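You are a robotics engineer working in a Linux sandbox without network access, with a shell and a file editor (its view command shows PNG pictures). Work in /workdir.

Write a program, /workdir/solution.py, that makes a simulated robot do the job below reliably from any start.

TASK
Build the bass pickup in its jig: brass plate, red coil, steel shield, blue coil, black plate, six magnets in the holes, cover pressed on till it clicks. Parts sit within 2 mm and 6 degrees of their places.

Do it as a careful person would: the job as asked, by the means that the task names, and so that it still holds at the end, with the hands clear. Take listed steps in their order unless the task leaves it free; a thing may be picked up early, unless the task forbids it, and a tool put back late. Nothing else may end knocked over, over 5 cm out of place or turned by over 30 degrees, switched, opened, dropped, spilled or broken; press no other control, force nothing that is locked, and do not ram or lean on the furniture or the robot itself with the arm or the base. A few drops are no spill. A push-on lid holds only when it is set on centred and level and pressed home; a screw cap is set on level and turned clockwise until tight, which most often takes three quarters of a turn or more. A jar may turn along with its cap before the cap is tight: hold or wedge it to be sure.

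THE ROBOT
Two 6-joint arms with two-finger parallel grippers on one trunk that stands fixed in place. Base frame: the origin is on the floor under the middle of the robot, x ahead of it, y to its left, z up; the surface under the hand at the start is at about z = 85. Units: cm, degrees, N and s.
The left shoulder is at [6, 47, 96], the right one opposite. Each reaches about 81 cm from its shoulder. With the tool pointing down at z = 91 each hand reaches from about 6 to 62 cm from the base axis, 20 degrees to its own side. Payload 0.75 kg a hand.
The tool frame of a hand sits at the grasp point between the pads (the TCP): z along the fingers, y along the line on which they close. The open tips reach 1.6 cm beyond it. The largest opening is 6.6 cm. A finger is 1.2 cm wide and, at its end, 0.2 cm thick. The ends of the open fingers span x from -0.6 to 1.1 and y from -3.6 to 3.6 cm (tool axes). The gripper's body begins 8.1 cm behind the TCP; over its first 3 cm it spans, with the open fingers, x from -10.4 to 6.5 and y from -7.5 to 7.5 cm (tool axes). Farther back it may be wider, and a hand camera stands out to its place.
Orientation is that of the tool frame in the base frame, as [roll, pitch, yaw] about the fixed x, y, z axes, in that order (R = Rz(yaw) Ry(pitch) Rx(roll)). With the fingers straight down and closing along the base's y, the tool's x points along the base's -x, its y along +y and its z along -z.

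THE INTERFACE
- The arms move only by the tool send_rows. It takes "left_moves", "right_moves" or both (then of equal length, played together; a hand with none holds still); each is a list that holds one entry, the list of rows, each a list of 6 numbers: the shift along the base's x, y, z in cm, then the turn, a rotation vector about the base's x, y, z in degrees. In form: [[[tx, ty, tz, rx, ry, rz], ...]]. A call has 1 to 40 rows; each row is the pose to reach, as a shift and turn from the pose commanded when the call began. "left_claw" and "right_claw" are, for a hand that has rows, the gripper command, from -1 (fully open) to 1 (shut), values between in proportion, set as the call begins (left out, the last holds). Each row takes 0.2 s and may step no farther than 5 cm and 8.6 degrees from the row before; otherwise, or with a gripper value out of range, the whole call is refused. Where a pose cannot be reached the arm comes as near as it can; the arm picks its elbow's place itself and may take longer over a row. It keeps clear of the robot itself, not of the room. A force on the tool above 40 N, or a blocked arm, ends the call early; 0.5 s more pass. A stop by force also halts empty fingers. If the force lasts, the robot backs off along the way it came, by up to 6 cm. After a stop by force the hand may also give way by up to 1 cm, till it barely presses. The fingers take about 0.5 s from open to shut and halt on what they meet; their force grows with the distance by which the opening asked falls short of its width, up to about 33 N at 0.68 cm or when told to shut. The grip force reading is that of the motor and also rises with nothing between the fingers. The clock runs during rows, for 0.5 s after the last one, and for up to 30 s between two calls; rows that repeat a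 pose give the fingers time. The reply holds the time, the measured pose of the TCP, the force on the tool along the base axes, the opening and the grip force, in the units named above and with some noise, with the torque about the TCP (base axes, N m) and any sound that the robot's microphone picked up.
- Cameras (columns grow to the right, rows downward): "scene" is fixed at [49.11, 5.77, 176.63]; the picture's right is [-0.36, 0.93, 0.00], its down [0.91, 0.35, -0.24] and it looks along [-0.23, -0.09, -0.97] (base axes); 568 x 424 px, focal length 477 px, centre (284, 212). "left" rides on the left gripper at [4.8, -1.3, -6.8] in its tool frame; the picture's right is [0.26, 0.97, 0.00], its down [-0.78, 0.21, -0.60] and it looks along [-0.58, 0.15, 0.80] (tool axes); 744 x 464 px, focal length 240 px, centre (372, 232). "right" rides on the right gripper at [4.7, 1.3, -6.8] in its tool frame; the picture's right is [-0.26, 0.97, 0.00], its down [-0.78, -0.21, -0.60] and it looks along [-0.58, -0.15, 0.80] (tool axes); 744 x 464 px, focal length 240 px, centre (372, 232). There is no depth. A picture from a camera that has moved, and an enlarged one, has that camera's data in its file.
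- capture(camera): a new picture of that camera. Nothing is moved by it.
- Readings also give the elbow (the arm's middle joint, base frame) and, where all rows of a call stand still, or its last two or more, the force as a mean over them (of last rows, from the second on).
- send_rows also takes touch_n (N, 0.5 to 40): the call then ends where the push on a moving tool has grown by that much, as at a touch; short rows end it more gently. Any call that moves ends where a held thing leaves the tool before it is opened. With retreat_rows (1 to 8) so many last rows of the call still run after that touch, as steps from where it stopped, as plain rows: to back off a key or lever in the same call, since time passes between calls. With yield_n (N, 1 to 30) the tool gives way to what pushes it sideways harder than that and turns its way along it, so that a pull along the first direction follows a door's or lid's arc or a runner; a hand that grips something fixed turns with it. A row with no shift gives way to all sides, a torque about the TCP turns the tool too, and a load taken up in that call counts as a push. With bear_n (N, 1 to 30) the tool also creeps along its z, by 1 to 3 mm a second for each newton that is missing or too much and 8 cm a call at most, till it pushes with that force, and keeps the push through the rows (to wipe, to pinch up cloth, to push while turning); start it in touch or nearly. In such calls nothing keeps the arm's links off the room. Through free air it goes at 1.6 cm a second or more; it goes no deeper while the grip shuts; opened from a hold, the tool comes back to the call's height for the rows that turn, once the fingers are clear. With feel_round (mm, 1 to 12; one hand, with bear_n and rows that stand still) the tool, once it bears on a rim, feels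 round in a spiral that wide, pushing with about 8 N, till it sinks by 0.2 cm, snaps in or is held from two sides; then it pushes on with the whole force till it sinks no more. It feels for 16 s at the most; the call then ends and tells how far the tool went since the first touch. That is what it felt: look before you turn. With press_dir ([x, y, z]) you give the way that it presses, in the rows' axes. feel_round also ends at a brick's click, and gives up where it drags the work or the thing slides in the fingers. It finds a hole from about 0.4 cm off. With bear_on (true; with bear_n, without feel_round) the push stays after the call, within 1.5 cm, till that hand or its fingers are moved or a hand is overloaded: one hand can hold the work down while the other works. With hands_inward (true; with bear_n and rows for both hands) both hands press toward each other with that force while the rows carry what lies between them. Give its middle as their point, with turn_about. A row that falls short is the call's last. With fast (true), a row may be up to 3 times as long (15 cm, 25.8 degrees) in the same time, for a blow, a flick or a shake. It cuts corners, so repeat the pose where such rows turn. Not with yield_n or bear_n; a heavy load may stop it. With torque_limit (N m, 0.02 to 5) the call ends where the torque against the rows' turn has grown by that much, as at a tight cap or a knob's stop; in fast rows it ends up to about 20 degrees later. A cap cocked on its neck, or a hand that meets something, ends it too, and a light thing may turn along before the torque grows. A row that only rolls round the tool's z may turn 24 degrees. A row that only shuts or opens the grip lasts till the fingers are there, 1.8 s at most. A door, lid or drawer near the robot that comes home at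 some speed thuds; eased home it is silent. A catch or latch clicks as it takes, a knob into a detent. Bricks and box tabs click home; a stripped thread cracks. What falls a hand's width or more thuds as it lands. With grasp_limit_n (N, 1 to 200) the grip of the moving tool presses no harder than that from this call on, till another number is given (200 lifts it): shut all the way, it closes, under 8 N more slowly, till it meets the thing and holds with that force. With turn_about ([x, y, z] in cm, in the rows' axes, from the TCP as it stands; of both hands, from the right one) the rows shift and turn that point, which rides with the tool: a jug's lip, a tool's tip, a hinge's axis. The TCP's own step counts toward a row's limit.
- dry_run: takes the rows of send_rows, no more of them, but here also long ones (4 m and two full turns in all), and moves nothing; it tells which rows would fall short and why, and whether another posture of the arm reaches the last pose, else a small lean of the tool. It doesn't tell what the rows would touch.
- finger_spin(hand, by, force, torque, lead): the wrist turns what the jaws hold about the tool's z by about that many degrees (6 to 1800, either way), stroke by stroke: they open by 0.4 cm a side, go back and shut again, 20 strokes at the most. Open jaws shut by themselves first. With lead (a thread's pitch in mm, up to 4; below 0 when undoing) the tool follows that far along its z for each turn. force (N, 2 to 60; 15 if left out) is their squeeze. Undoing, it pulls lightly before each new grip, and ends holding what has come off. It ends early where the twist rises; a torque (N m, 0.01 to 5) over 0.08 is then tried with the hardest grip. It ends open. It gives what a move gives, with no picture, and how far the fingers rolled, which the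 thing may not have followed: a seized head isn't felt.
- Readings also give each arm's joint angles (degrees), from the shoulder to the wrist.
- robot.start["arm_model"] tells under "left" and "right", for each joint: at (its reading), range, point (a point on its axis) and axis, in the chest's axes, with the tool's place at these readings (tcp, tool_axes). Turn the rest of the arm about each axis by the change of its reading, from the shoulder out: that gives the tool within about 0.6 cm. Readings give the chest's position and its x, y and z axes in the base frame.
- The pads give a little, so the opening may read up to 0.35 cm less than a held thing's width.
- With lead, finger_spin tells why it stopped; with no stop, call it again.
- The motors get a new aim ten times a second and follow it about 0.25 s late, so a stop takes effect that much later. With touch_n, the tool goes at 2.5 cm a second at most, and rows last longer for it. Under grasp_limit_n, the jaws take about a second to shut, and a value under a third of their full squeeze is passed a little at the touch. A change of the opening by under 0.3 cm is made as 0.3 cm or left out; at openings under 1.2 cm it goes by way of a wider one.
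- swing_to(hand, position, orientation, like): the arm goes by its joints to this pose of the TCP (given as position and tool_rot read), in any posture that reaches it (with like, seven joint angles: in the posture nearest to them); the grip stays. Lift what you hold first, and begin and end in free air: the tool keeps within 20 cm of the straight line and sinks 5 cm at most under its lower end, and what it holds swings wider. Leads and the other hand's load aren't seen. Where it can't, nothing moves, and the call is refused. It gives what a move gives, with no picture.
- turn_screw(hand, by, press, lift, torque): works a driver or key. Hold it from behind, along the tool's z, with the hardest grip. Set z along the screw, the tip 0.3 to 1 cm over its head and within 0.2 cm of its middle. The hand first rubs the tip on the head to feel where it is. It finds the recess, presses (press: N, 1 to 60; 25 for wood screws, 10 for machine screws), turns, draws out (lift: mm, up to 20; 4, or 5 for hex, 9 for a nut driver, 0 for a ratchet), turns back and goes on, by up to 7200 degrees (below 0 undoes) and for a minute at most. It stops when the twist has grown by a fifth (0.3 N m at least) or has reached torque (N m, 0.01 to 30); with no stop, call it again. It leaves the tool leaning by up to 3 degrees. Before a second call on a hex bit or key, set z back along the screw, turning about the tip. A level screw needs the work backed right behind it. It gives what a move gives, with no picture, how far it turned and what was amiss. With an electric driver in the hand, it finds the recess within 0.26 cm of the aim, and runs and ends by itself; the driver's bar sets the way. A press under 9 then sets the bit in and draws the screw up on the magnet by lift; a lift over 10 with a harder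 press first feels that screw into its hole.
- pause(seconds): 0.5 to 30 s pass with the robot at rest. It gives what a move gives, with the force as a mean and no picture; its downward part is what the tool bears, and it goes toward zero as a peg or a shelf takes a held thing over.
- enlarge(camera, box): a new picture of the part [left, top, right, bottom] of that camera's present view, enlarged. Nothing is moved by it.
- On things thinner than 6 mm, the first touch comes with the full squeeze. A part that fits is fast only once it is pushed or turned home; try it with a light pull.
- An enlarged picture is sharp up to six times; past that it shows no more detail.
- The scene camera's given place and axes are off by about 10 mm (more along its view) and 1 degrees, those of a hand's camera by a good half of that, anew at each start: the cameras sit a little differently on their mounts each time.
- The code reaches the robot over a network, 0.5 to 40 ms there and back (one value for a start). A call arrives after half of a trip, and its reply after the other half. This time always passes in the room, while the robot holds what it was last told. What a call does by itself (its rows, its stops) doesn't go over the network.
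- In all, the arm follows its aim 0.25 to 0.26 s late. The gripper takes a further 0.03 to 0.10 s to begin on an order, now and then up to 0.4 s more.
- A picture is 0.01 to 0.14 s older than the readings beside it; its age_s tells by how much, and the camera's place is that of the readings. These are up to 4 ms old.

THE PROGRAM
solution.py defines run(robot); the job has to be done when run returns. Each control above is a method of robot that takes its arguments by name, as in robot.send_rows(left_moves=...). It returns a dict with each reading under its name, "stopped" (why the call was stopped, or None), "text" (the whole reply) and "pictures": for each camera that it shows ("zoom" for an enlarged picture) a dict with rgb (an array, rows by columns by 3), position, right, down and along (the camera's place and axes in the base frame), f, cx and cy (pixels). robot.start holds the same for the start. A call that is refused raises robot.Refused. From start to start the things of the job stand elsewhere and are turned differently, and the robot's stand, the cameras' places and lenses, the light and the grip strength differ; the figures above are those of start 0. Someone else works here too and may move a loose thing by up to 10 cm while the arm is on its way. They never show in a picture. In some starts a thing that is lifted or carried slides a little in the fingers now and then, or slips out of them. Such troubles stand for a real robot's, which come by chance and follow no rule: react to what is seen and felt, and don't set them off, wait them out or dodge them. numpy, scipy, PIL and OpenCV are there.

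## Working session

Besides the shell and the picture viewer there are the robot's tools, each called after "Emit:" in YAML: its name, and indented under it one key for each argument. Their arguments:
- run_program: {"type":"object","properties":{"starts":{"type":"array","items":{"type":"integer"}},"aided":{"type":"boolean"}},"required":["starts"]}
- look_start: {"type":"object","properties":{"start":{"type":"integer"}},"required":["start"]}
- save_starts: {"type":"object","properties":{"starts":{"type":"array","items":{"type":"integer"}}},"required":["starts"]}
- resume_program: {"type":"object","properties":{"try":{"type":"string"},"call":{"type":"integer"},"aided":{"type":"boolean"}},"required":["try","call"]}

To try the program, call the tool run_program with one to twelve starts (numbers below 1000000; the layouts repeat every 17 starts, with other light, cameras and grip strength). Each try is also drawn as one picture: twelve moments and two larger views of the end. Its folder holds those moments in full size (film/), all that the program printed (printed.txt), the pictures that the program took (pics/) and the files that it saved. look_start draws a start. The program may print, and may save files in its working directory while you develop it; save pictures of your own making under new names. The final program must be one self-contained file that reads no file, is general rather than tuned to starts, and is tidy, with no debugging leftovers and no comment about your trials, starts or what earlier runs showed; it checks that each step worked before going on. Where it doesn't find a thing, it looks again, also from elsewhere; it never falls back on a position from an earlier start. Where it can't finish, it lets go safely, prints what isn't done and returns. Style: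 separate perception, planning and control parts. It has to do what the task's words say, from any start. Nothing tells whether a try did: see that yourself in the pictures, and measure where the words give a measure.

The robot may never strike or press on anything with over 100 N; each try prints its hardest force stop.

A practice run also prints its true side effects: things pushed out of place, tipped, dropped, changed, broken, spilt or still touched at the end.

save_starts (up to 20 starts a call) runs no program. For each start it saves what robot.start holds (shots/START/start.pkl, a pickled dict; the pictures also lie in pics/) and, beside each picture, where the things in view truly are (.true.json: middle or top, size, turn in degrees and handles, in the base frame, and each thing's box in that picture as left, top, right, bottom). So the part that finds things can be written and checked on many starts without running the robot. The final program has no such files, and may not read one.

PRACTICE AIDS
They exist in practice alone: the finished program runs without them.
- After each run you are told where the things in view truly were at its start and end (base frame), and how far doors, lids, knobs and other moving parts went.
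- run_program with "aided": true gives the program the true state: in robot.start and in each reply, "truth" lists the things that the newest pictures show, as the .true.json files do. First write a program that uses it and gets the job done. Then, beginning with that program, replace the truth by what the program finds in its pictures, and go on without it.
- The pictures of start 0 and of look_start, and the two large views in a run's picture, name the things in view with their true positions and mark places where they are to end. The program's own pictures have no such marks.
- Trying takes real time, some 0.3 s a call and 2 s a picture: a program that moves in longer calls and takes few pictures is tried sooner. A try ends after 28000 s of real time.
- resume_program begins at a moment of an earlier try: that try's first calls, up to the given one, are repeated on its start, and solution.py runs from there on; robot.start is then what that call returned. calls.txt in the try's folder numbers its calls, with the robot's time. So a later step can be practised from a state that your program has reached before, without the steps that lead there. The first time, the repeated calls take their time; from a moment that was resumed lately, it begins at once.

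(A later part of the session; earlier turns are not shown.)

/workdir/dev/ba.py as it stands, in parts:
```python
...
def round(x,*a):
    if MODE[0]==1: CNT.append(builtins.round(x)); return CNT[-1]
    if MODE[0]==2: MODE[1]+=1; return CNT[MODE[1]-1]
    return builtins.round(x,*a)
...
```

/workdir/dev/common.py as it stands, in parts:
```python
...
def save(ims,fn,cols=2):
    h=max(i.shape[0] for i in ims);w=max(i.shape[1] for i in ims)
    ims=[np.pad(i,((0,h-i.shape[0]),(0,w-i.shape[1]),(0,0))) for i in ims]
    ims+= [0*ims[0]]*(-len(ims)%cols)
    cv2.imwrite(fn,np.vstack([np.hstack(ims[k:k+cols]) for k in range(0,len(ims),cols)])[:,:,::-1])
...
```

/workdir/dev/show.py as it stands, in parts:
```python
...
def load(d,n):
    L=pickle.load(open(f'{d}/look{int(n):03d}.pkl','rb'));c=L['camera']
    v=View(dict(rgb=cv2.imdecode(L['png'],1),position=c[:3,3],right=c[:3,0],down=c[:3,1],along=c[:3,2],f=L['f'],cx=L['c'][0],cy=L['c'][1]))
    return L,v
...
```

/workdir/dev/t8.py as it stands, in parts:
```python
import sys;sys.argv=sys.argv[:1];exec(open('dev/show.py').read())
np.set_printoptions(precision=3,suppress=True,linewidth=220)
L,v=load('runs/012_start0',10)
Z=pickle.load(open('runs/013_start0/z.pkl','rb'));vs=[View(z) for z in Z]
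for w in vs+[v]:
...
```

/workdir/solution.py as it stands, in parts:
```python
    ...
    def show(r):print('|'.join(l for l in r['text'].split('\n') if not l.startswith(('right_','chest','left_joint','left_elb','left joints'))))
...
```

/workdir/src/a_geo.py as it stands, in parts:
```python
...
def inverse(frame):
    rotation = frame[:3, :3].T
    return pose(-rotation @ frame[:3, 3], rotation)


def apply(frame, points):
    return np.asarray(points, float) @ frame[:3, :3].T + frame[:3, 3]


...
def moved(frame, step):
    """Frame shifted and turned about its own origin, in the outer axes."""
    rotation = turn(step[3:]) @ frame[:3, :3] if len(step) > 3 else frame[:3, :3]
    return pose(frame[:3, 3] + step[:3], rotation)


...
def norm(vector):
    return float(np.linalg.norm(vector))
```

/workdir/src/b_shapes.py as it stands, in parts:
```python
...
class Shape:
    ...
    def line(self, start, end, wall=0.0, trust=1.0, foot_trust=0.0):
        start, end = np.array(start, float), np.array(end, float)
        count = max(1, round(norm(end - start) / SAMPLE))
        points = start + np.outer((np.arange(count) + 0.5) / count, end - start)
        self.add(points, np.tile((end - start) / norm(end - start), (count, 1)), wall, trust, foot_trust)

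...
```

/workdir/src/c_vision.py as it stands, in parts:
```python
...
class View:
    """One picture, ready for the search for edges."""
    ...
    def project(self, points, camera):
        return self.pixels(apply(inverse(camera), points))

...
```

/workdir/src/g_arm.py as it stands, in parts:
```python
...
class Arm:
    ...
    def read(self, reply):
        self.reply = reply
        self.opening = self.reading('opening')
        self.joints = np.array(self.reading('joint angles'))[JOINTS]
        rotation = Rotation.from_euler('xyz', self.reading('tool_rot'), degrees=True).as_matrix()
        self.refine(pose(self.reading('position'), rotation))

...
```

View /workdir/dev/a.png

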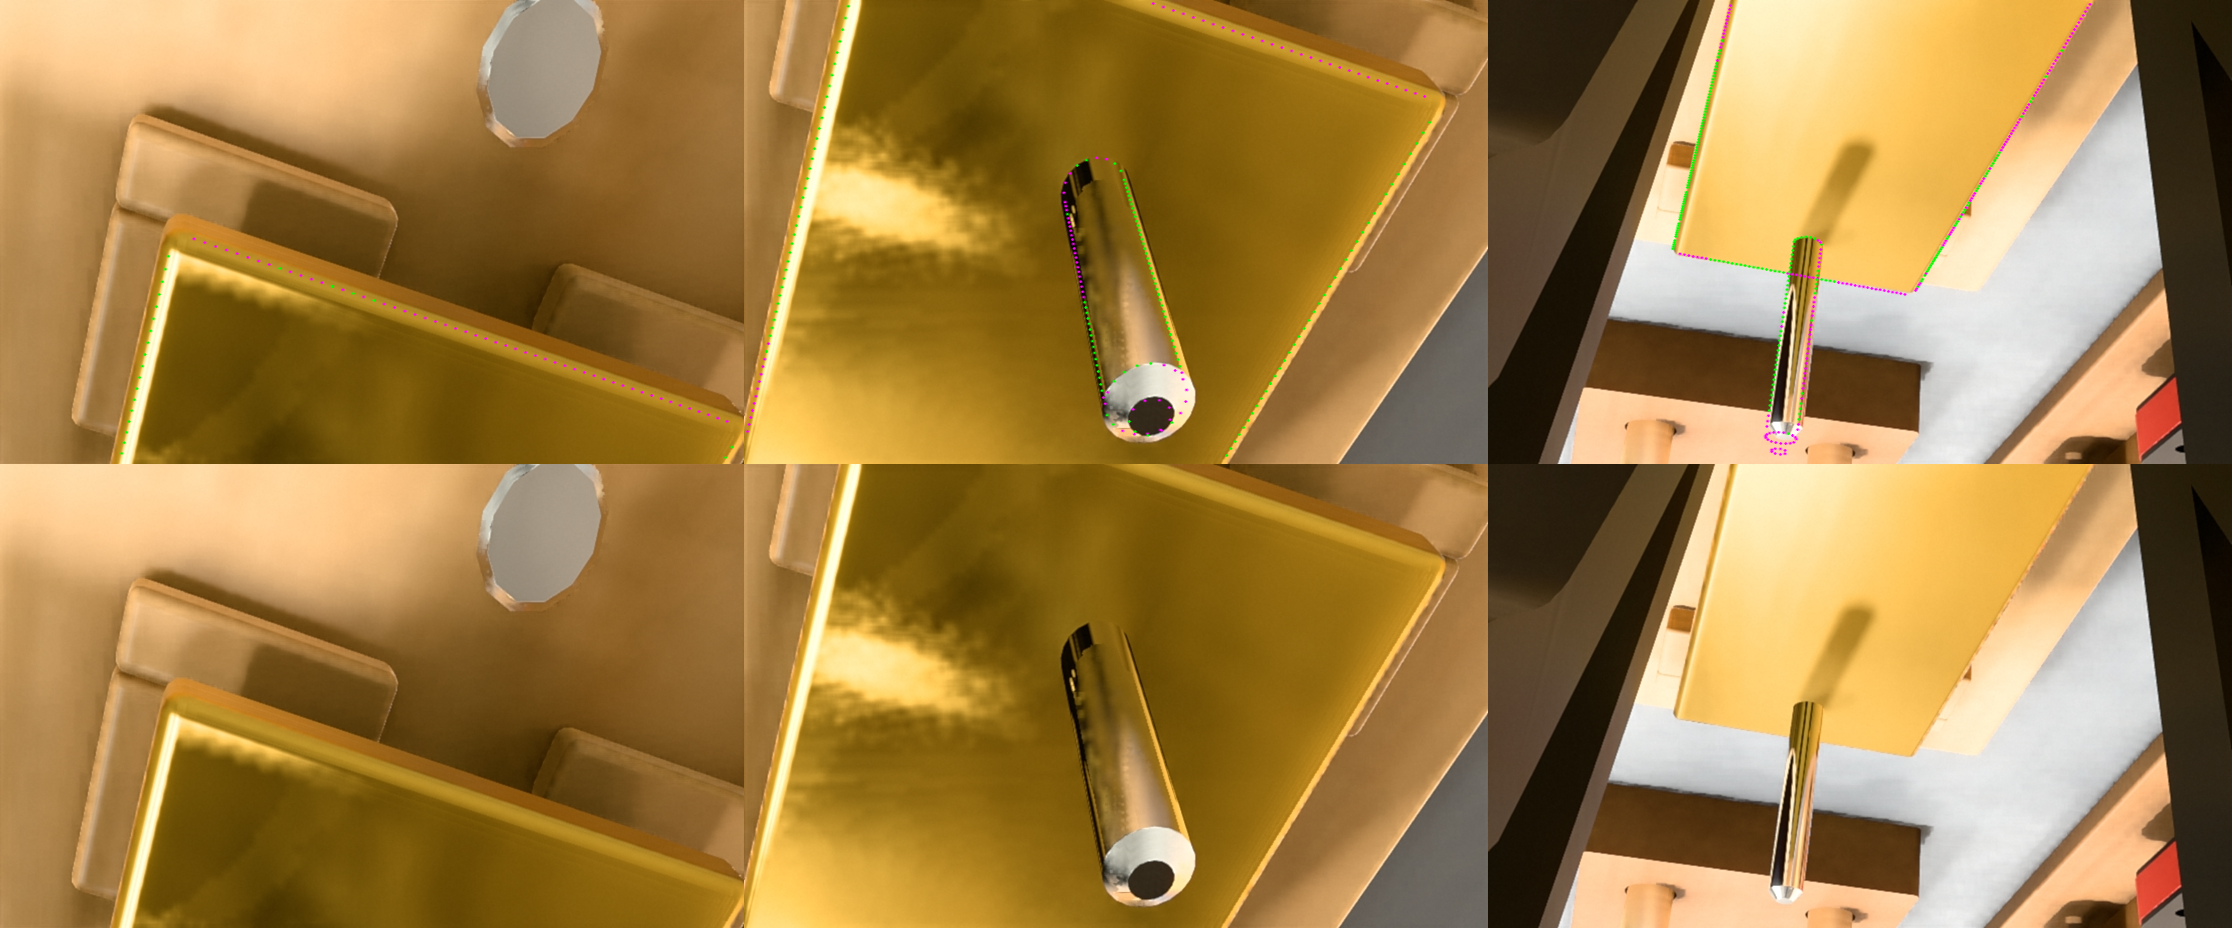

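```bash
cd /workdir && cat > dev/t9.py <<'E'
import sys;sys.argv=sys.argv[:1];exec(open('dev/show.py').read())
Z=pickle.load(open('runs/013_start0/z.pkl','rb'))
def crop(k,x0,y0,w,h,s=4):
    im=cv2.resize(Z[k]['rgb'][y0:y0+h,x0:x0+w],None,fx=s,fy=s,interpolation=cv2.INTER_CUBIC)
    for x in range((x0+19)//20*20,x0+w,20):
        cv2.line(im,((x-x0)*s,0),((x-x0)*s,8),(0,255,255));cv2.putText(im,str(x),((x-x0)*s-12,20),0,.4,(0,255,255),1)
        for y in range((y0+19)//20*20,y0+h,20):cv2.circle(im,((x-x0)*s,(y-y0)*s),1,(0,255,255),-1)
    for y in range((y0+19)//20*20,y0+h,20):cv2.putText(im,str(y),(0,(y-y0)*s+4),0,.4,(0,255,255),1)
    return im
save([crop(1,340,340,120,120),crop(1,290,140,120,120),crop(0,130,190,120,120),crop(1,624,40,120,120),crop(2,240,344,120,120),crop(2,260,200,120,120),crop(2,150,190,120,120),crop(2,370,230,120,120)],'dev/a.png',4)
E
python dev/t9.py; cat shots/0/pics/000_scene.true.json | python -c "
import json,sys
for t in json.load(sys.stdin)['things']: print(t)" | cut -c1-250 | head -20
```

```text
{'name': 'brass plate', 'centre': [48.1, 5.5, 87.7], 'size': [13.2, 3.4, 2.9], 'yaw': 1.0, 'tilt': 0, 'foot_top_z': [86.3, 89.2], 'box': [270, 282, 312, 358]}
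{'name': 'red coil', 'centre': [48.2, -7.3, 86.8], 'size': [12.2, 2.7, 1.0], 'yaw': 1.0, 'tilt': 0, 'foot_top_z': [86.3, 87.3], 'box': [207, 261, 245, 328]}
{'name': 'steel shield', 'centre': [48.3, -13.5, 86.4], 'size': [12.2, 2.7, 0.2], 'yaw': 1.0, 'tilt': 0, 'foot_top_z': [86.3, 86.5], 'box': [176, 250, 214, 316]}
{'name': 'blue coil', 'centre': [48.1, 11.9, 86.8], 'size': [12.2, 2.7, 1.0], 'yaw': 1.0, 'tilt': 0, 'foot_top_z': [86.3, 87.3], 'box': [307, 298, 343, 368]}
{'name': 'black plate', 'centre': [48.2, -1.1, 86.4], 'size': [12.2, 2.7, 0.2], 'yaw': 1.0, 'tilt': 0, 'foot_top_z': [86.3, 86.5], 'box': [239, 274, 276, 341]}
{'name': 'pole magnet', 'centre': [33.2, -12.6, 86.9], 'size': [1.0, 1.0, 2.8], 'yaw': -90.0, 'tilt': 0, 'foot_top_z': [85.5, 88.3], 'box': [228, 206, 234, 213]}
{'name': 'pole magnet', 'centre': [33.2, -16.6, 86.9], 'size': [1.0, 1.0, 2.8], 'yaw': -90.0, 'tilt': 0, 'foot_top_z': [85.5, 88.3], 'box': [209, 198, 215, 206]}
{'name': 'pole magnet', 'centre': [33.2, -20.6, 86.9], 'size': [1.0, 1.0, 2.8], 'yaw': -90.0, 'tilt': 0, 'foot_top_z': [85.5, 88.3], 'box': [189, 191, 196, 198]}
{'name': 'pole magnet', 'centre': [37.0, -12.6, 86.9], 'size': [1.0, 1.0, 2.8], 'yaw': -90.0, 'tilt': 0, 'foot_top_z': [85.5, 88.3], 'box': [220, 224, 227, 231]}
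{'name': 'pole magnet', 'centre': [37.0, -16.6, 86.9], 'size': [1.0, 1.0, 2.8], 'yaw': -90.0, 'tilt': 0, 'foot_top_z': [85.5, 88.3], 'box': [200, 217, 207, 224]}
{'name': 'pole magnet', 'centre': [37.0, -20.6, 86.9], 'size': [1.0, 1.0, 2.8], 'yaw': -90.0, 'tilt': 0, 'foot_top_z': [85.5, 88.3], 'box': [181, 209, 188, 216]}
{'name': 'pickup cover', 'centre': [48.0, 18.5, 87.6], 'size': [13.0, 3.4, 2.7], 'yaw': 1.0, 'tilt': 0, 'foot_top_z': [86.3, 89.0], 'box': [339, 308, 382, 387]}
{'name': 'magnet rack', 'centre': [35.1, -16.6, 85.7], 'size': [11.6, 6.8, 1.4], 'yaw': -90.0, 'tilt': 0, 'foot_top_z': [85.0, 86.4], 'box': [174, 186, 244, 240]}
{'name': 'pickup parts rack', 'centre': [48.1, 2.3, 85.6], 'size': [38.0, 13.6, 1.3], 'yaw': -89.0, 'tilt': 0, 'foot_top_z': [85.0, 86.3], 'box': [167, 244, 385, 388]}
{'name': 'sanding block', 'centre': [63.0, -1.0, 86.5], 'size': [11.0, 6.2, 3.0], 'yaw': -10.0, 'tilt': 0, 'foot_top_z': [85.0, 88.0], 'box': [194, 350, 258, 424]}
{'name': 'felt buffing block', 'centre': [63.0, -13.0, 86.5], 'size': [6.0, 4.5, 3.0], 'yaw': -78.0, 'tilt': 0, 'foot_top_z': [85.0, 88.0], 'box': [144, 345, 185, 377]}
```

View /workdir/dev/a.png

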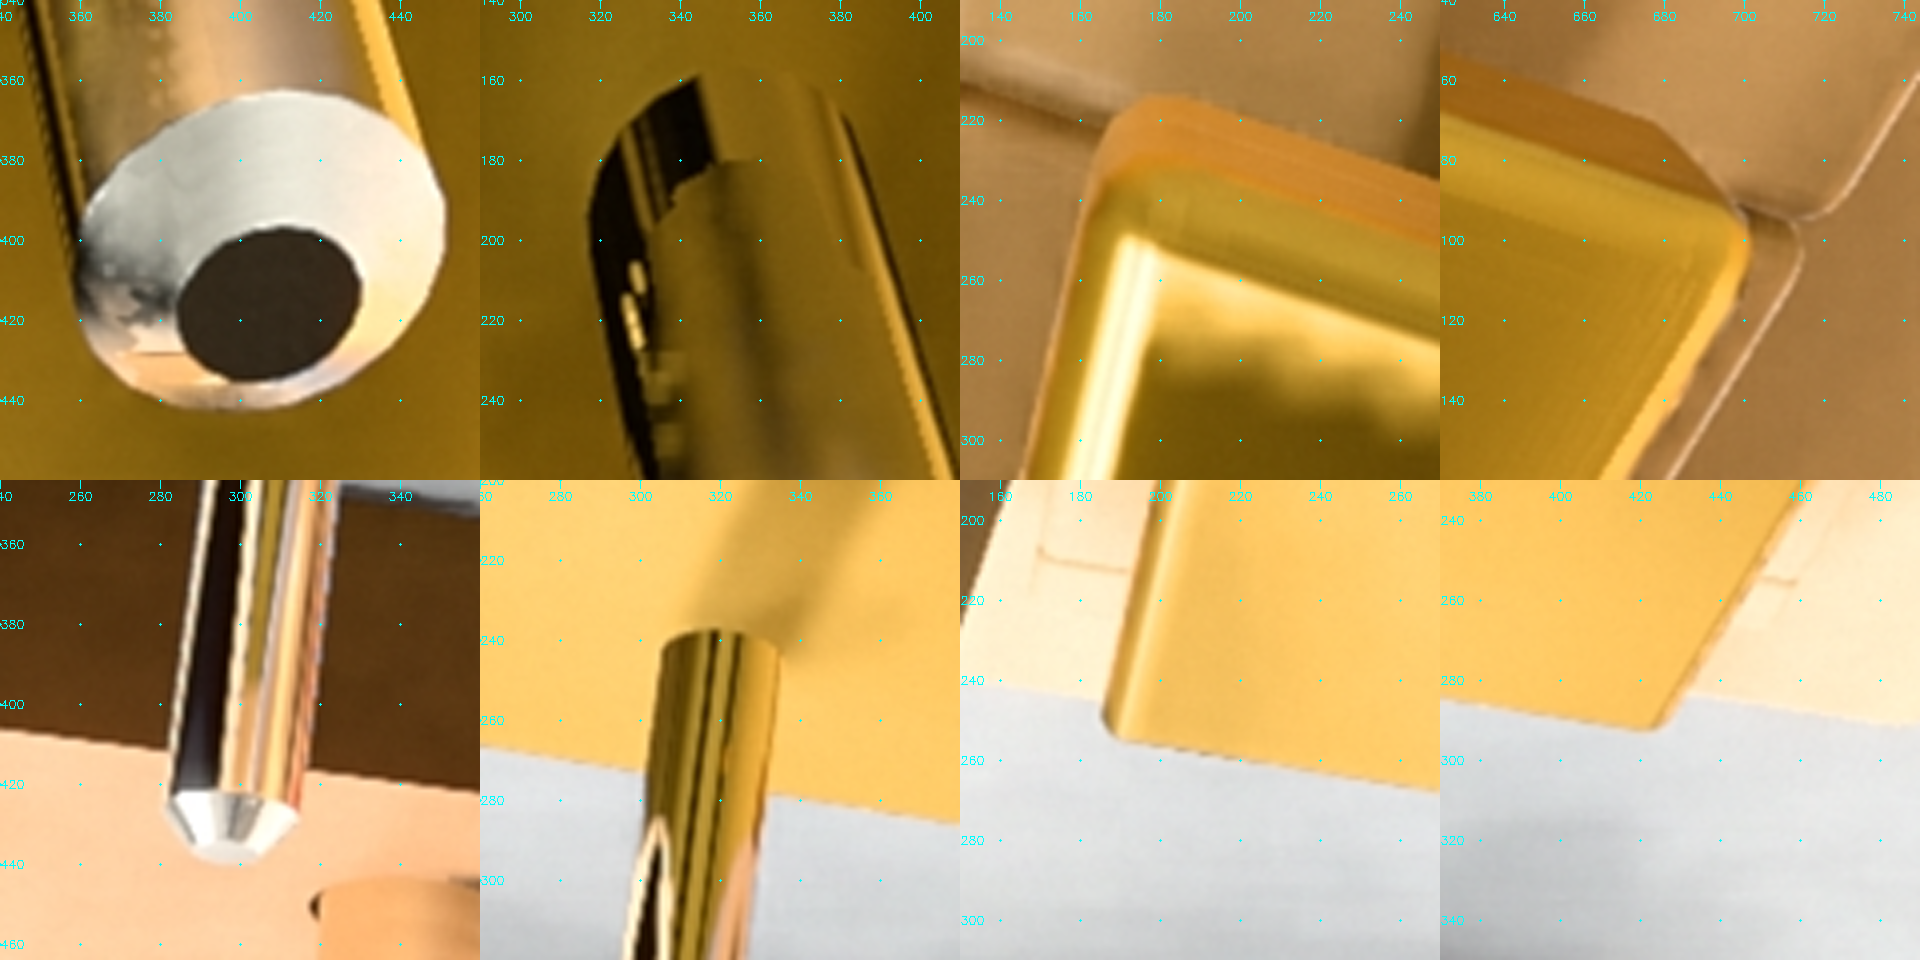

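```bash
cd /workdir && cat > dev/t9.py <<'E'
import sys;sys.argv=sys.argv[:1];exec(open('dev/show.py').read())
from scipy.optimize import least_squares
np.set_printoptions(precision=3,suppress=True,linewidth=220)
L,v=load('runs/012_start0',10)
Z=pickle.load(open('runs/013_start0/z.pkl','rb'));vs=[View(z) for z in Z]
T0=L['postheld'];M=L['mount']
s=np.sign(apply(inverse(T0),M[:3,3])[0]);print(apply(inverse(T0),M[:3,3]))
def ray(T,k,p):
    C=inverse(T)@M;d=C[:3,:3]@np.r_[(np.array(p)-vs[k].centre)/vs[k].focal,1];return C[:3,3],d/norm(d)
circ=[(1,s,'tip',[(384.2,418),(430.5,413),(411,396.3),(403,435.5)]),(1,s,'cone',[(451.5,396),(413,362.3),(358.5,408),(397,442.5)]),(1,s,'base',[(317,195),(344.5,158.5),(328,168.5),(381,168)]),
(2,-s,'cone',[(298.5,421.7)]),(2,-s,'tip',[(296.5,440)]),(2,-s,'base',[(320,237.2)])]
cen=[(2,-s,'cone',(298.2,427)),(2,-s,'tip',(297,437.3)),(2,-s,'base',(320.2,244))]
sil=[(0,'near',[(190,215),(250,235)]),(1,'near',[(624,53.5),(676,70)]),(2,'far',[(195,255.3),(270,267.5),(370,284.5),(420,292.5)]),(0,'L',[(162,240),(146.5,310)]),(2,'L',[(186,245),(197,197)]),(1,'R',[(700,110),(671,160)]),(2,'R',[(430,286),(463,230)])]
def res(x,pri=1):
    T=moved(T0,x[:6]);px,r,top,ch,rt,rho=x[6:12];out=[]
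    H=dict(tip=(top,rt),cone=(top-ch,r),base=(.3,r))
    for k,e,n,P in circ:
        for p in P:
            o,d=ray(T,k,p);t=(H[n][0]-o[2])/d[2];q=o+t*d;out.append((np.hypot(q[0]-e*px,q[1])-H[n][1])/t*1112*abs(d[2]))
    for k,e,n,p in cen: out+=list((vs[k].project(apply(T,[e*px,0,H[n][0]]),M)-p)*.5)
    for k,n,P in sil:
        for p in P:
            o,d=ray(T,k,p)
            if n=='near':a,u=[s*(6.6-rho),0,rho],[0,1,0]
            elif n=='far':a,u=[-s*(6.6-rho),0,.3-rho],[0,1,0]
            else:
                t=-o[2]/d[2];sd=np.sign((o+t*d)[1]);a,u=[0,sd*(1.7-rho),.3-rho if abs(o[1])<1.7 or sd*o[1]<0 else rho],[1,0,0]
            nn=np.cross(u,d);nn/=norm(nn);t=-o[2]/d[2];out.append((abs(nn@(np.array(a)-o))-rho)/t*1112)
    return np.array(out)
r=least_squares(res,np.r_[np.zeros(6),5.6,.19,2.85,.15,.09,.06]);print(r.x,r.fun.round(1))
print(np.sqrt(np.diag(np.linalg.inv(r.jac.T@r.jac))))
T=moved(T0,r.x[:6]);jig=dict(L['post'])['jig'];print(apply(inverse(jig)@L['tool']@T,[[6.6,0,0],[-6.6,0,0]]))
pickle.dump(T,open('dev/T10.pkl','wb'))
E
python dev/t9.py
```

```text
[-7.941 -1.861  7.393]
[ 0.158 -0.028 -0.25  -0.311  0.957 -0.169  5.559  0.203  2.7    0.103  0.099  0.149] [ 0.3 -0.2 -0.1 -0.   0.  -0.2 -0.4 -0.   0.2  0.2  0.8 -0.3  0.  -0.  -0.8 -0.1  0.4 -0.1 -0.1  0.6 -0.1  0.2  0.4 -0.5  0.2  0.2 -0.1  0.2 -0.1 -0.1 -0.5 -0.6 -0.7 -0.4  0.8  0.1 -1.1]
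[0.006 0.004 0.019 0.112 0.064 0.04  0.007 0.003 0.014 0.008 0.003 0.028]
[[-6.343  0.108  2.357]
 [ 6.855  0.141  2.569]]
```

```bash
cd /workdir && cat >> dev/t9.py <<'E'
for rho in(.04,.06,.08,.1,.12):
  for px in (None,5.6):
    r=least_squares(lambda x:np.r_[res(x),1e4*(x[11]-rho),1e4*(x[6]-px) if px else 0],np.r_[np.zeros(6),5.6,.19,2.85,.15,.09,.06]);T=moved(T0,r.x[:6]);print(rho,r.x,'%.1f'%r.cost,apply(inverse(jig)@L['tool']@T,[[6.6,0,0],[-6.6,0,0]]).ravel())
E
python dev/t9.py; python -c "
import pickle;b=pickle.load(open('/workdir/dev/ba.pkl','rb'));print(type(b));print(b if not isinstance(b,(list,tuple)) else b[0])" | cut -c1-1500; cat dev/G.json | cut -c1-1500
```

```text
[-7.941 -1.861  7.393]
[ 0.158 -0.028 -0.25  -0.311  0.957 -0.169  5.559  0.203  2.7    0.103  0.099  0.149] [ 0.3 -0.2 -0.1 -0.   0.  -0.2 -0.4 -0.   0.2  0.2  0.8 -0.3  0.  -0.  -0.8 -0.1  0.4 -0.1 -0.1  0.6 -0.1  0.2  0.4 -0.5  0.2  0.2 -0.1  0.2 -0.1 -0.1 -0.5 -0.6 -0.7 -0.4  0.8  0.1 -1.1]
[0.006 0.004 0.019 0.112 0.064 0.04  0.007 0.003 0.014 0.008 0.003 0.028]
[[-6.343  0.108  2.357]
 [ 6.855  0.141  2.569]]
0.04 [ 0.137 -0.028 -0.186 -0.099  0.86  -0.175  5.571  0.201  2.738  0.103  0.1    0.04 ] 10.6 [-6.375  0.11   2.308  6.824  0.136  2.498]
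0.04 [ 0.134 -0.031 -0.194 -0.21   1.053 -0.202  5.6    0.197  2.742  0.103  0.099  0.04 ] 21.4 [-6.377  0.107  2.294  6.821  0.144  2.529]
0.06 [ 0.141 -0.028 -0.198 -0.136  0.879 -0.174  5.568  0.202  2.731  0.103  0.099  0.06 ] 8.1 [-6.369  0.11   2.317  6.83   0.137  2.511]
0.06 [ 0.137 -0.031 -0.206 -0.255  1.084 -0.203  5.6    0.197  2.735  0.103  0.099  0.06 ] 20.5 [-6.371  0.107  2.302  6.827  0.146  2.544]
0.08 [ 0.145 -0.028 -0.21  -0.175  0.897 -0.173  5.566  0.202  2.724  0.103  0.099  0.08 ] 6.0 [-6.363  0.109  2.326  6.836  0.138  2.524]
0.08 [ 0.141 -0.031 -0.219 -0.302  1.116 -0.204  5.6    0.198  2.728  0.103  0.098  0.08 ] 20.4 [-6.365  0.106  2.31   6.832  0.147  2.559]
0.1 [ 0.149 -0.028 -0.222 -0.214  0.914 -0.172  5.564  0.202  2.717  0.103  0.099  0.1  ] 4.5 [-6.357  0.109  2.335  6.841  0.139  2.537]
0.1 [ 0.144 -0.032 -0.231 -0.348  1.148 -0.205  5.6    0.198  2.722  0.103  0.098  0.1  ] 20.9 [-6.359  0.105  2.318  6.838  0.149  2.575]
0.12 [ 0.153 -0.028 -0.233 -0.253  0.932 -0.171  5.562  0.202  2.71   0.103  0.099  0.12 ] 3.5 [-6.351  0.108  2.344  6.847  0.139  2.55 ]
0.12 [ 0.148 -0.032 -0.244 -0.396  1.18  -0.206  5.6    0.198  2.715  0.103  0.098  0.12 ] 22.1 [-6.354  0.105  2.326  6.844  0.15   2.59 ]
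<class 'tuple'>
{0: array([[ 2.70831995e-01,  7.67710073e-01,  5.80750613e-01,
         2.94068264e+01],
       [ 9.59749517e-01, -1.68738068e-01, -2.24517993e-01,
        -3.22534957e+01],
       [-7.43699881e-02,  6.18181776e-01, -7.82509039e-01,
         1.03905593e+02],
       [ 0.00000000e+00,  0.00000000e+00,  0.00000000e+00,
         1.00000000e+00]]), 5: array([[ 2.68190023e-01,  7.73533792e-01,  5.74212142e-01,
         2.93606321e+01],
       [ 9.59833364e-01, -1.63555229e-01, -2.27968420e-01,
        -3.22933481e+01],
       [-8.24258779e-02,  6.12286828e-01, -7.86327423e-01,
         1.03820578e+02],
       [ 0.00000000e+00,  0.00000000e+00,  0.00000000e+00,
         1.00000000e+00]]), 6: array([[-9.61294087e-01,  2.04817203e-01,  1.84292137e-01,
         3.21218140e+01],
       [ 2.66716881e-01,  5.23988383e-01,  8.08887062e-01,
        -1.62833115e+00],
       [ 6.91070468e-02,  8.26732174e-01, -5.58335140e-01,
         1.01857740e+02],
       [ 0.00000000e+00,  0.00000000e+00,  0.00000000e+00,
         1.00000000e+00]]), 7: array([[-9.66718693e-01,  1.88565162e-01,  1.72910810e-01,
         3.22193945e+01],
       [ 2.47828841e-01,  5.22372441e-01,  8.15909247e-01,
        -1.95780996e+00],
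       [ 6.35282175e-02,  8.31607006e-01, -5.51719089e-01,
         9.73096334e+01],
       [ 0.00000000e+00,  0.00000000e+00,  0.00000000e+00,
         1.00000000e+00]]), 32: array([[-4.94594277e-01,  5.30744374e-01,  6.88249163e-01,
         2.73527145e+01],
       [ 8.69097724e-01,  2.95866831e-01,  3.96398745e-01,
         7.54458932e-01],
       [ 6.75630525e-03,  7.94212332e-01, -6.07602769e-01,
         9.81393186e+01],
       [ 0.00000000e+00,  0.00000000e+00,  0.00000000e+00,
         1.00000000e+00]]), 33: array([[-5.19915683e-01,  4.40265963e-01,  7.32020194e-01,
         2.68508279e+01],
       [ 8.52130368e-01,  2.07441915e-01,  4.80459870e-01,
         1.57588275e-02],
       [ 5.96784562e-02,  8.73575259e-01, -4.83016302e-01,
         9.67055624e+01],
       [ 0.00000000e+00,  0.00000000e+00,  0.00000000e+00,
         1.00000000e+00]]), 34: array([[ 0.24214085,  0.37192518,  0.8961247 , 26.24532449],
       [ 0.96351376, -0.20075244, -0.17703022,  5.62295415],
       [ 0.11405722,  0.90629472, -0.40696539, 97.00910588],
       [ 0.        ,  0.        ,  0.        ,  1.        ]]), 35: array([[-9.50319259e-01, -2.76103056e-02, -3.10049960e-01,
         3.48605414e+01],
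       [-2.78285486e-01,  5.21635108e-01,  8.06507286e-01,
        -3.66922376e+00],
       [ 1.39465032e-01,  8.52721810e-01, -5.03403437e-01,
         9.62230974e+01],
       [ 0.00000000e+00,  0.00000000e+00,  0.00000000e+00,
         1.00000000e+00]]), 36: array([[-0.9711775 ,  0.186318  ,  0.14866024, 30.8349017 ],
       [ 0.20922856,  0.36760201,  0.90614136, -3.86092362],
       [ 0.11418264,  0.91112807, -0.39598985, 95.76168435],
       [ 0.        ,  0.        ,  0.        ,  1.        ]]), 37: array([[ 2.58766409e-01,  5.31592695e-01,  8.06504279e-01,
         2.92978593e+01],
       [ 9.64066872e-01, -1.94103670e-01, -1.81380352e-01,
        -7.62712926e+00],
       [ 6.01249706e-02,  8.24459200e-01, -5.62718416e-01,
         1.03487532e+02],
       [ 0.00000000e+00,  0.00000000e+00,  0.00000000e+00,
         1.00000000e+00]]), 38: array([[ 2.74273454e-01,  7.43008076e-01,  6.10502310e-01,
         3.08415728e+01],
       [ 9.60143349e-01, -1.76037843e-01, -2.17106948e-01,
        -1.44849048e+01],
       [-5.38407065e-02,  6.45716406e-01, -7.61676770e-01,
         1.01451457e+02],
       [ 0.00000000e+00,  0.00000000e+00,  0.00000000e+00,
         1.00000000e+00]]), 39: array([[ 2.32741006e-01,  4.82191832e-01,  8.44584313e-01,
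         2.89622925e+01],
       [ 9.69924731e-01, -1.78714270e-01, -1.65248980e-01,
        -1.44099328e+01],
       [ 7.12575602e-02,  8.57643427e-01, -5.09283922e-01,
         9.79537679e+01],
       [ 0.00000000e+00,  0.00000000e+00,  0.00000000e+00,
         1.00000000e+00]]), 40: array([[-5.14061590e-01,  5.54110861e-01,  6.54753263e-01,
         2.98749807e+01],
       [ 8.57689704e-01,  3.22767142e-01,  4.00237111e-01,
        -1.91856054e+01],
       [ 1.04428910e-02,  7.67321657e-01, -6.41177371e-01,
         9.74284943e+01],
       [ 0.00000000e+00,  0.00000000e+00,  0.00000000e+00,
         1.00000000e+00]]), 41: array([[-9.66040961e-01,  2.08417643e-01,  1.52731622e-01,
         3.33722003e+01],
       [ 2.54477942e-01,  6.64964359e-01,  7.02184718e-01,
        -2.23931215e+01],
       [ 4.47865987e-02,  7.17206028e-01, -6.95420501e-01,
         9.75072823e+01],
       [ 0.00000000e+00,  0.00000000e+00,  0.00000000e+00,
         1.00000000e+00]]), 42: array([[-4.91786357e-01,  6.75106639e-01,  5.49888357e-01,
         3.09268640e+01],
       [ 8.67204724e-01,  4.36425490e-01,  2.39768137e-01,
        -1.81561277e+01],
       [-7.81162344e-02,  5.94780479e-01, -8.00083768e-01,
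         9.80499689e+01],
       [ 0.00000000e+00,  0.00000000e+00,  0.00000000e+00,
         1.00000000e+00]]), 43: array([[-4.91273900e-01,  6.74368937e-01,  5.51249935e-01,
         3.09100301e+01],
       [ 8.67298812e-01,  4.37069725e-01,  2.38249505e-01,
        -1.81359712e+01],
       [-8.02665919e-02,  5.95144177e-01, -7.99600327e-01,
         9.80486874e+01],
       [ 0.00000000e+00,  0.00000000e+00,  0.00000000e+00,
         1.00000000e+00]]), 44: array([[ 2.29579350e-01,  4.02815883e-01,  8.86020703e-01,
         3.93096914e+01],
       [ 9.69882687e-01, -1.70789267e-01, -1.73662316e-01,
        -1.08984754e+01],
       [ 8.13688872e-02,  8.99205422e-01, -4.29893839e-01,
         9.86496897e+01],
       [ 0.00000000e+00,  0.00000000e+00,  0.00000000e+00,
         1.00000000e+00]]), 45: array([[ 2.27089961e-01,  4.10923822e-01,  8.82933611e-01,
         4.00799691e+01],
       [ 9.71046011e-01, -1.64581096e-01, -1.73155157e-01,
        -1.10935144e+01],
       [ 7.41606021e-02,  8.96690959e-01, -4.36400652e-01,
         9.47305630e+01],
       [ 0.00000000e+00,  0.00000000e+00,  0.00000000e+00,
         1.00000000e+00]]), 46: array([[ 2.27133068e-01,  4.09220725e-01,  8.83713170e-01,
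         4.00733063e+01],
       [ 9.71168099e-01, -1.62647566e-01, -1.74293697e-01,
        -1.10713941e+01],
       [ 7.24092033e-02,  8.97821902e-01, -4.34364754e-01,
         9.47153370e+01],
       [ 0.00000000e+00,  0.00000000e+00,  0.00000000e+00,
         1.00000000e+00]]), 47: array([[ 2.49059435e-01,  3.98179606e-01,  8.82849024e-01,
         3.92875260e+01],
       [ 9.65064939e-01, -1.78611747e-01, -1.91696393e-01,
        -4.76625836e+00],
       [ 8.13576129e-02,  8.99750435e-01, -4.28754118e-01,
         9.90652242e+01],
       [ 0.00000000e+00,  0.00000000e+00,  0.00000000e+00,
         1.00000000e+00]]), 48: array([[ 2.38768594e-01,  4.08402378e-01,  8.81020463e-01,
         4.01078404e+01],
       [ 9.68273363e-01, -1.69013916e-01, -1.84067898e-01,
        -5.00348606e+00],
       [ 7.37309517e-02,  8.97018280e-01, -4.35800359e-01,
         9.46553574e+01],
       [ 0.00000000e+00,  0.00000000e+00,  0.00000000e+00,
         1.00000000e+00]]), 49: array([[ 2.39305695e-01,  4.07476006e-01,  8.81303630e-01,
         4.01016682e+01],
       [ 9.68115038e-01, -1.69378336e-01, -1.84565034e-01,
        -5.00425208e+00],
       [ 7.40679191e-02,  8.97370762e-01, -4.35016850e-01,
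         9.46574669e+01],
       [ 0.00000000e+00,  0.00000000e+00,  0.00000000e+00,
         1.00000000e+00]]), 50: array([[ 2.62914213e-01,  3.98042218e-01,  8.78884810e-01,
         3.91114752e+01],
       [ 9.60905113e-01, -1.89996545e-01, -2.01401781e-01,
         1.58312978e+00],
       [ 8.68186658e-02,  8.97476298e-01, -4.32433594e-01,
         9.86851262e+01],
       [ 0.00000000e+00,  0.00000000e+00,  0.00000000e+00,
         1.00000000e+00]]), 51: array([[ 2.58471608e-01,  4.00446537e-01,  8.79110345e-01,
         4.00680733e+01],
       [ 9.62592879e-01, -1.83339933e-01, -1.99502928e-01,
         1.27392799e+00],
       [ 8.12857753e-02,  8.97791201e-01, -4.32855152e-01,
         9.46947893e+01],
       [ 0.00000000e+00,  0.00000000e+00,  0.00000000e+00,
         1.00000000e+00]]), 52: array([[ 2.58726595e-01,  3.97490451e-01,  8.80375994e-01,
         4.00677955e+01],
       [ 9.62641730e-01, -1.81475153e-01, -2.00966834e-01,
         1.28336337e+00],
       [ 7.98839710e-02,  8.99482134e-01, -4.29593344e-01,
         9.46359946e+01],
       [ 0.00000000e+00,  0.00000000e+00,  0.00000000e+00,
         1.00000000e+00]]), 53: array([[-2.16434820e-01,  5.31474378e-01,  8.18957235e-01,
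         3.81057002e+01],
       [ 9.71321997e-01,  2.01798245e-01,  1.25741981e-01,
         1.66784882e+01],
       [-9.84354918e-02,  8.22686121e-01, -5.59908922e-01,
         1.01383942e+02],
       [ 0.00000000e+00,  0.00000000e+00,  0.00000000e+00,
         1.00000000e+00]]), 54: array([[-0.20589443,  0.46591946,  0.86053852, 38.63839642],
       [ 0.97180321,  0.20062097,  0.12389412, 17.07240196],
       [-0.11491739,  0.8617832 , -0.49408877, 96.0968173 ],
       [ 0.        ,  0.        ,  0.        ,  1.        ]]), 55: array([[-0.2063869 ,  0.46474168,  0.86105727, 38.6198673 ],
       [ 0.97202488,  0.19822302,  0.12599708, 17.04223569],
       [-0.11212528,  0.86297324, -0.49265111, 96.10660773],
       [ 0.        ,  0.        ,  0.        ,  1.        ]]), 56: array([[-2.19708344e-01,  5.27928041e-01,  8.20378100e-01,
         3.80997231e+01],
       [ 9.70700805e-01,  2.02177843e-01,  1.29861724e-01,
         1.00172335e+01],
       [-9.73046289e-02,  8.24873386e-01, -5.56880333e-01,
         1.00804767e+02],
       [ 0.00000000e+00,  0.00000000e+00,  0.00000000e+00,
         1.00000000e+00]]), 57: array([[-0.21077986,  0.46096163,  0.86202449, 38.73286378],
       [ 0.97145525,  0.19696298,  0.13221298,  9.95980312],
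       [-0.10884181,  0.86528605, -0.48931943, 95.90296521],
       [ 0.        ,  0.        ,  0.        ,  1.        ]]), 58: array([[-0.21146112,  0.45809235,  0.86338612, 38.72980077],
       [ 0.97171485,  0.1935605 ,  0.13529442,  9.92981559],
       [-0.10514011,  0.86757462, -0.48606566, 95.83058246],
       [ 0.        ,  0.        ,  0.        ,  1.        ]]), 59: array([[-2.18270072e-01,  5.28335583e-01,  8.20499657e-01,
         3.83361067e+01],
       [ 9.71291294e-01,  1.99124804e-01,  1.30163493e-01,
         3.63340773e+00],
       [-9.46118285e-02,  8.25354969e-01, -5.56630737e-01,
         1.01113638e+02],
       [ 0.00000000e+00,  0.00000000e+00,  0.00000000e+00,
         1.00000000e+00]]), 60: array([[-0.21338811,  0.46420037,  0.85964152, 38.8407971 ],
       [ 0.97100109,  0.1978677 ,  0.13418364,  3.60591063],
       [-0.1078072 ,  0.86334604, -0.49296168, 96.11872567],
       [ 0.        ,  0.        ,  0.        ,  1.        ]]), 61: array([[-0.21415034,  0.4630705 ,  0.86006124, 38.82745329],
       [ 0.97084122,  0.19801536,  0.13511934,  3.59877538],
       [-0.10773556,  0.86391876, -0.49197299, 96.11514448],
       [ 0.        ,  0.        ,  0.        ,  1.        ]]), 62: array([[-2.39761530e-01,  6.74030676e-01,  6.98710996e-01,
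         2.74408353e+01],
       [ 9.69996046e-01,  1.96175678e-01,  1.43606315e-01,
         2.24068934e+00],
       [-4.02750421e-02,  7.12178174e-01, -7.00842471e-01,
         1.02287531e+02],
       [ 0.00000000e+00,  0.00000000e+00,  0.00000000e+00,
         1.00000000e+00]]), 63: array([[ 5.21306363e-01,  5.81657423e-01,  6.24431196e-01,
         2.80857156e+01],
       [ 8.50158592e-01, -2.90568866e-01, -4.39090084e-01,
         7.66563474e+00],
       [-7.39597427e-02,  7.59766001e-01, -6.45976454e-01,
         9.86149752e+01],
       [ 0.00000000e+00,  0.00000000e+00,  0.00000000e+00,
         1.00000000e+00]]), 64: array([[ 0.96951764,  0.2049355 ,  0.13430183, 32.69535105],
       [ 0.21642032, -0.45925196, -0.86153925, 11.55947773],
       [-0.1148816 ,  0.86434315, -0.48960508, 99.866897  ],
       [ 0.        ,  0.        ,  0.        ,  1.        ]]), 79: array([[ 2.83121038e-01,  6.79822594e-01,  6.76523258e-01,
         2.79459007e+01],
       [ 9.58843871e-01, -1.84843105e-01, -2.15526002e-01,
        -6.87660424e-01],
       [-2.14687867e-02,  7.09700125e-01, -7.04176700e-01,
         9.93812806e+01],
       [ 0.00000000e+00,  0.00000000e+00,  0.00000000e+00,
         1.00000000e+00]]), 80: array([[ 2.84081656e-01,  6.77380134e-01,  6.78567438e-01,
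         2.79081282e+01],
       [ 9.58580983e-01, -1.85524915e-01, -2.16108781e-01,
        -6.93677709e-01],
       [-2.04966288e-02,  7.11854382e-01, -7.02027939e-01,
         9.93478054e+01],
       [ 0.00000000e+00,  0.00000000e+00,  0.00000000e+00,
         1.00000000e+00]]), 81: array([[ 2.61597210e-01,  6.13931076e-01,  7.44751995e-01,
         2.75479093e+01],
       [ 9.64981338e-01, -1.81904928e-01, -1.89001625e-01,
        -7.21290664e-01],
       [ 1.94400873e-02,  7.68114074e-01, -6.40017853e-01,
         9.55541794e+01],
       [ 0.00000000e+00,  0.00000000e+00,  0.00000000e+00,
         1.00000000e+00]]), 82: array([[ 2.62205718e-01,  6.16696342e-01,  7.42249138e-01,
         2.75836276e+01],
       [ 9.64838874e-01, -1.82102928e-01, -1.89537519e-01,
        -7.19679465e-01],
       [ 1.82786467e-02,  7.65848644e-01, -6.42761033e-01,
         9.55727805e+01],
       [ 0.00000000e+00,  0.00000000e+00,  0.00000000e+00,
         1.00000000e+00]]), 83: array([[-9.59998375e-01,  2.01743493e-01,  1.94171786e-01,
         3.31720262e+01],
       [ 2.77856880e-01,  7.72113202e-01,  5.71521441e-01,
        -5.75785446e+00],
       [-3.46218673e-02,  6.02611621e-01, -7.97283237e-01,
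         9.70047604e+01],
       [ 0.00000000e+00,  0.00000000e+00,  0.00000000e+00,
         1.00000000e+00]]), 84: array([[-9.59868847e-01,  2.04692123e-01,  1.91710541e-01,
         3.31915780e+01],
       [ 2.78633029e-01,  7.73716133e-01,  5.68970105e-01,
        -5.74724883e+00],
       [-3.18658396e-02,  5.99553568e-01, -7.99699999e-01,
         9.70589121e+01],
       [ 0.00000000e+00,  0.00000000e+00,  0.00000000e+00,
         1.00000000e+00]]), 85: array([[-9.61794155e-01,  1.87348537e-01,  1.99630984e-01,
         3.31329088e+01],
       [ 2.73018891e-01,  7.10467021e-01,  6.48611823e-01,
        -4.12686051e+00],
       [-2.03147541e-02,  6.78334090e-01, -7.34472718e-01,
         9.57208564e+01],
       [ 0.00000000e+00,  0.00000000e+00,  0.00000000e+00,
         1.00000000e+00]]), 86: array([[-9.61916485e-01,  1.87191872e-01,  1.99188049e-01,
         3.31343764e+01],
       [ 2.72584831e-01,  7.11169417e-01,  6.48024359e-01,
        -4.12190363e+00],
       [-2.03515557e-02,  6.77640954e-01, -7.35111251e-01,
         9.57350558e+01],
       [ 0.00000000e+00,  0.00000000e+00,  0.00000000e+00,
         1.00000000e+00]]), 87: array([[-4.90585938e-01,  5.79495635e-01,  6.50776649e-01,
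         2.86428689e+01],
       [ 8.70923812e-01,  3.50574386e-01,  3.44367993e-01,
        -2.03552557e+00],
       [-2.85858753e-02,  7.35718974e-01, -6.76683411e-01,
         9.53810116e+01],
       [ 0.00000000e+00,  0.00000000e+00,  0.00000000e+00,
         1.00000000e+00]]), 88: array([[-4.87848114e-01,  5.82013033e-01,  6.50588231e-01,
         2.86546177e+01],
       [ 8.72256809e-01,  3.54248063e-01,  3.37159265e-01,
        -1.95019887e+00],
       [-3.42385343e-02,  7.31962526e-01, -6.80484080e-01,
         9.54010229e+01],
       [ 0.00000000e+00,  0.00000000e+00,  0.00000000e+00,
         1.00000000e+00]]), 89: array([[-2.36919461e-01,  7.84920303e-01,  5.72511385e-01,
         2.74189652e+01],
       [ 9.71483666e-01,  1.97114717e-01,  1.31777367e-01,
         8.17832306e+00],
       [-9.41568862e-03,  5.87406082e-01, -8.09237567e-01,
         1.01200397e+02],
       [ 0.00000000e+00,  0.00000000e+00,  0.00000000e+00,
         1.00000000e+00]]), 90: array([[-2.37797748e-01,  7.83591123e-01,  5.73966187e-01,
         2.73748639e+01],
       [ 9.71253810e-01,  1.98443213e-01,  1.31477482e-01,
         8.18740913e+00],
       [-1.08751066e-02,  5.88731895e-01, -8.08255212e-01,
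         1.01232327e+02],
       [ 0.00000000e+00,  0.00000000e+00,  0.00000000e+00,
         1.00000000e+00]]), 91: array([[-2.41646891e-01,  7.25209239e-01,  6.44731215e-01,
         2.78545515e+01],
       [ 9.69666981e-01,  2.05650283e-01,  1.32113234e-01,
         8.06587989e+00],
       [-3.67794194e-02,  6.57099324e-01, -7.52906205e-01,
         9.72349989e+01],
       [ 0.00000000e+00,  0.00000000e+00,  0.00000000e+00,
         1.00000000e+00]]), 92: array([[-2.41056483e-01,  7.25873447e-01,  6.44204557e-01,
         2.78716675e+01],
       [ 9.69697110e-01,  2.07322183e-01,  1.29247933e-01,
         8.10826550e+00],
       [-3.97402526e-02,  6.55839349e-01, -7.53853739e-01,
         9.72264616e+01],
       [ 0.00000000e+00,  0.00000000e+00,  0.00000000e+00,
         1.00000000e+00]]), 93: array([[ 9.69822105e-01,  2.06534052e-01,  1.29571484e-01,
         3.31011895e+01],
       [ 2.43036715e-01, -7.76525309e-01, -5.81327446e-01,
         1.51885765e+01],
       [-1.94483756e-02,  5.95274835e-01, -8.03286768e-01,
         9.84520573e+01],
       [ 0.00000000e+00,  0.00000000e+00,  0.00000000e+00,
         1.00000000e+00]]), 94: array([[ 9.70123028e-01,  2.06048426e-01,  1.28083396e-01,
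         3.31131520e+01],
       [ 2.41731548e-01, -7.75943396e-01, -5.82647153e-01,
         1.52125516e+01],
       [-2.06680632e-02,  5.96201218e-01, -8.02568962e-01,
         9.84651298e+01],
       [ 0.00000000e+00,  0.00000000e+00,  0.00000000e+00,
         1.00000000e+00]]), 95: array([[ 9.70985074e-01,  1.94422292e-01,  1.39240649e-01,
         3.30023890e+01],
       [ 2.34482999e-01, -6.59693377e-01, -7.14018467e-01,
         1.33001406e+01],
       [-4.69649730e-02,  7.25950839e-01, -6.86141144e-01,
         9.64729531e+01],
       [ 0.00000000e+00,  0.00000000e+00,  0.00000000e+00,
         1.00000000e+00]]), 96: array([[ 9.71405294e-01,  1.92308307e-01,  1.39245357e-01,
         3.29863970e+01],
       [ 2.32829607e-01, -6.56712053e-01, -7.17300253e-01,
         1.33530738e+01],
       [-4.64986930e-02,  7.29209705e-01, -6.82708633e-01,
         9.64668507e+01],
       [ 0.00000000e+00,  0.00000000e+00,  0.00000000e+00,
         1.00000000e+00]]), 97: array([[ 5.14585320e-01,  6.50124351e-01,  5.59053017e-01,
         2.83768361e+01],
       [ 8.56825356e-01, -3.65221179e-01, -3.63955765e-01,
         1.16955639e+01],
       [-3.24385029e-02,  6.66297095e-01, -7.44980486e-01,
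         9.67300795e+01],
       [ 0.00000000e+00,  0.00000000e+00,  0.00000000e+00,
         1.00000000e+00]]), 98: array([[ 5.18465727e-01,  6.45975463e-01,  5.60275818e-01,
         2.83474080e+01],
       [ 8.54122337e-01, -3.59925102e-01, -3.75405054e-01,
         1.18511874e+01],
       [-4.08451230e-02,  6.73178745e-01, -7.38350901e-01,
         9.66854075e+01],
       [ 0.00000000e+00,  0.00000000e+00,  0.00000000e+00,
         1.00000000e+00]]), 99: array([[-2.32323720e-01,  6.58152470e-01,  7.16143153e-01,
         3.41945319e+01],
       [ 9.70501828e-01,  2.05638003e-01,  1.25853937e-01,
         1.01506551e+01],
       [-6.44351681e-02,  7.24257094e-01, -6.86512761e-01,
         1.00350133e+02],
       [ 0.00000000e+00,  0.00000000e+00,  0.00000000e+00,
         1.00000000e+00]]), 100: array([[-2.32479583e-01,  6.61106399e-01,  7.13366366e-01,
         3.42501131e+01],
       [ 9.70473695e-01,  2.06165319e-01,  1.25206502e-01,
         1.01579905e+01],
       [-6.42965848e-02,  7.21411249e-01, -6.89515598e-01,
         1.00378498e+02],
       [ 0.00000000e+00,  0.00000000e+00,  0.00000000e+00,
         1.00000000e+00]]), 101: array([[-0.21692293,  0.52844523,  0.82078626, 35.41653283],
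       [ 0.97093064,  0.20394664,  0.12529752,  3.62547752],
       [-0.10118372,  0.82410643, -0.55732436, 97.21191098],
       [ 0.        ,  0.        ,  0.        ,  1.        ]]), 102: array([[-0.21718765,  0.52788837,  0.82107454, 35.41074216],
       [ 0.97098157,  0.20311191,  0.12625503,  3.60167724],
       [-0.10012146,  0.82466928, -0.55668328, 97.20670922],
       [ 0.        ,  0.        ,  0.        ,  1.        ]])}
{"pitch": 1.6998921951841837, "pinx": 5.5939353750082965, "pinr": 0.1783686833525063, "magr": 0.4764618349299976, "magc": 0.08488963817999481, "ll": 12.190142268839077, "lw": 2.68758719021161, "lc": 0.5295765854946685, "hr": 0.4914685660318197, "phr": 0.21358787969794416, "sty": 0.9716286606258119, "stl": 10.413553182179037, "stw": 0.5834836401324688, "bl": 13.111248440922298, "bw": 3.414352121515105, "cl": 13.034862475096949, "cw": 3.390846150534453, "cc": 0.3245800855229043, "chr": 0.5171446570022492, "jl": 17.002567041758155, "jw": 6.379171475774179, "jh": 1.3564503055825827, "scx": 7.816708977982515, "scr": 0.33263030678749245, "sch": 0.06049266614838702, "fx": 6.6587265071058415, "fy": 1.7519730149238921, "ft": 0.37057458566493523, "fh": 0.43247309773650006, "fl": 1.1877098748101467, "fw": 1.1951151344474187, "rb": 0.5179750702172067, "ry": 4.181699406140825, "rw": 0.9780807881938783, "rl": 37.896604118338, "ml": 11.613345026865964, "mw": 6.7979755027888356, "pl": 37.87817636309047, "pw": 13.556957989917212, "mat": 0.15369549184820044, "mat2": 0.10787242852455398, "mat3": 0.032269484504337434, "bc": 0.0}
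```

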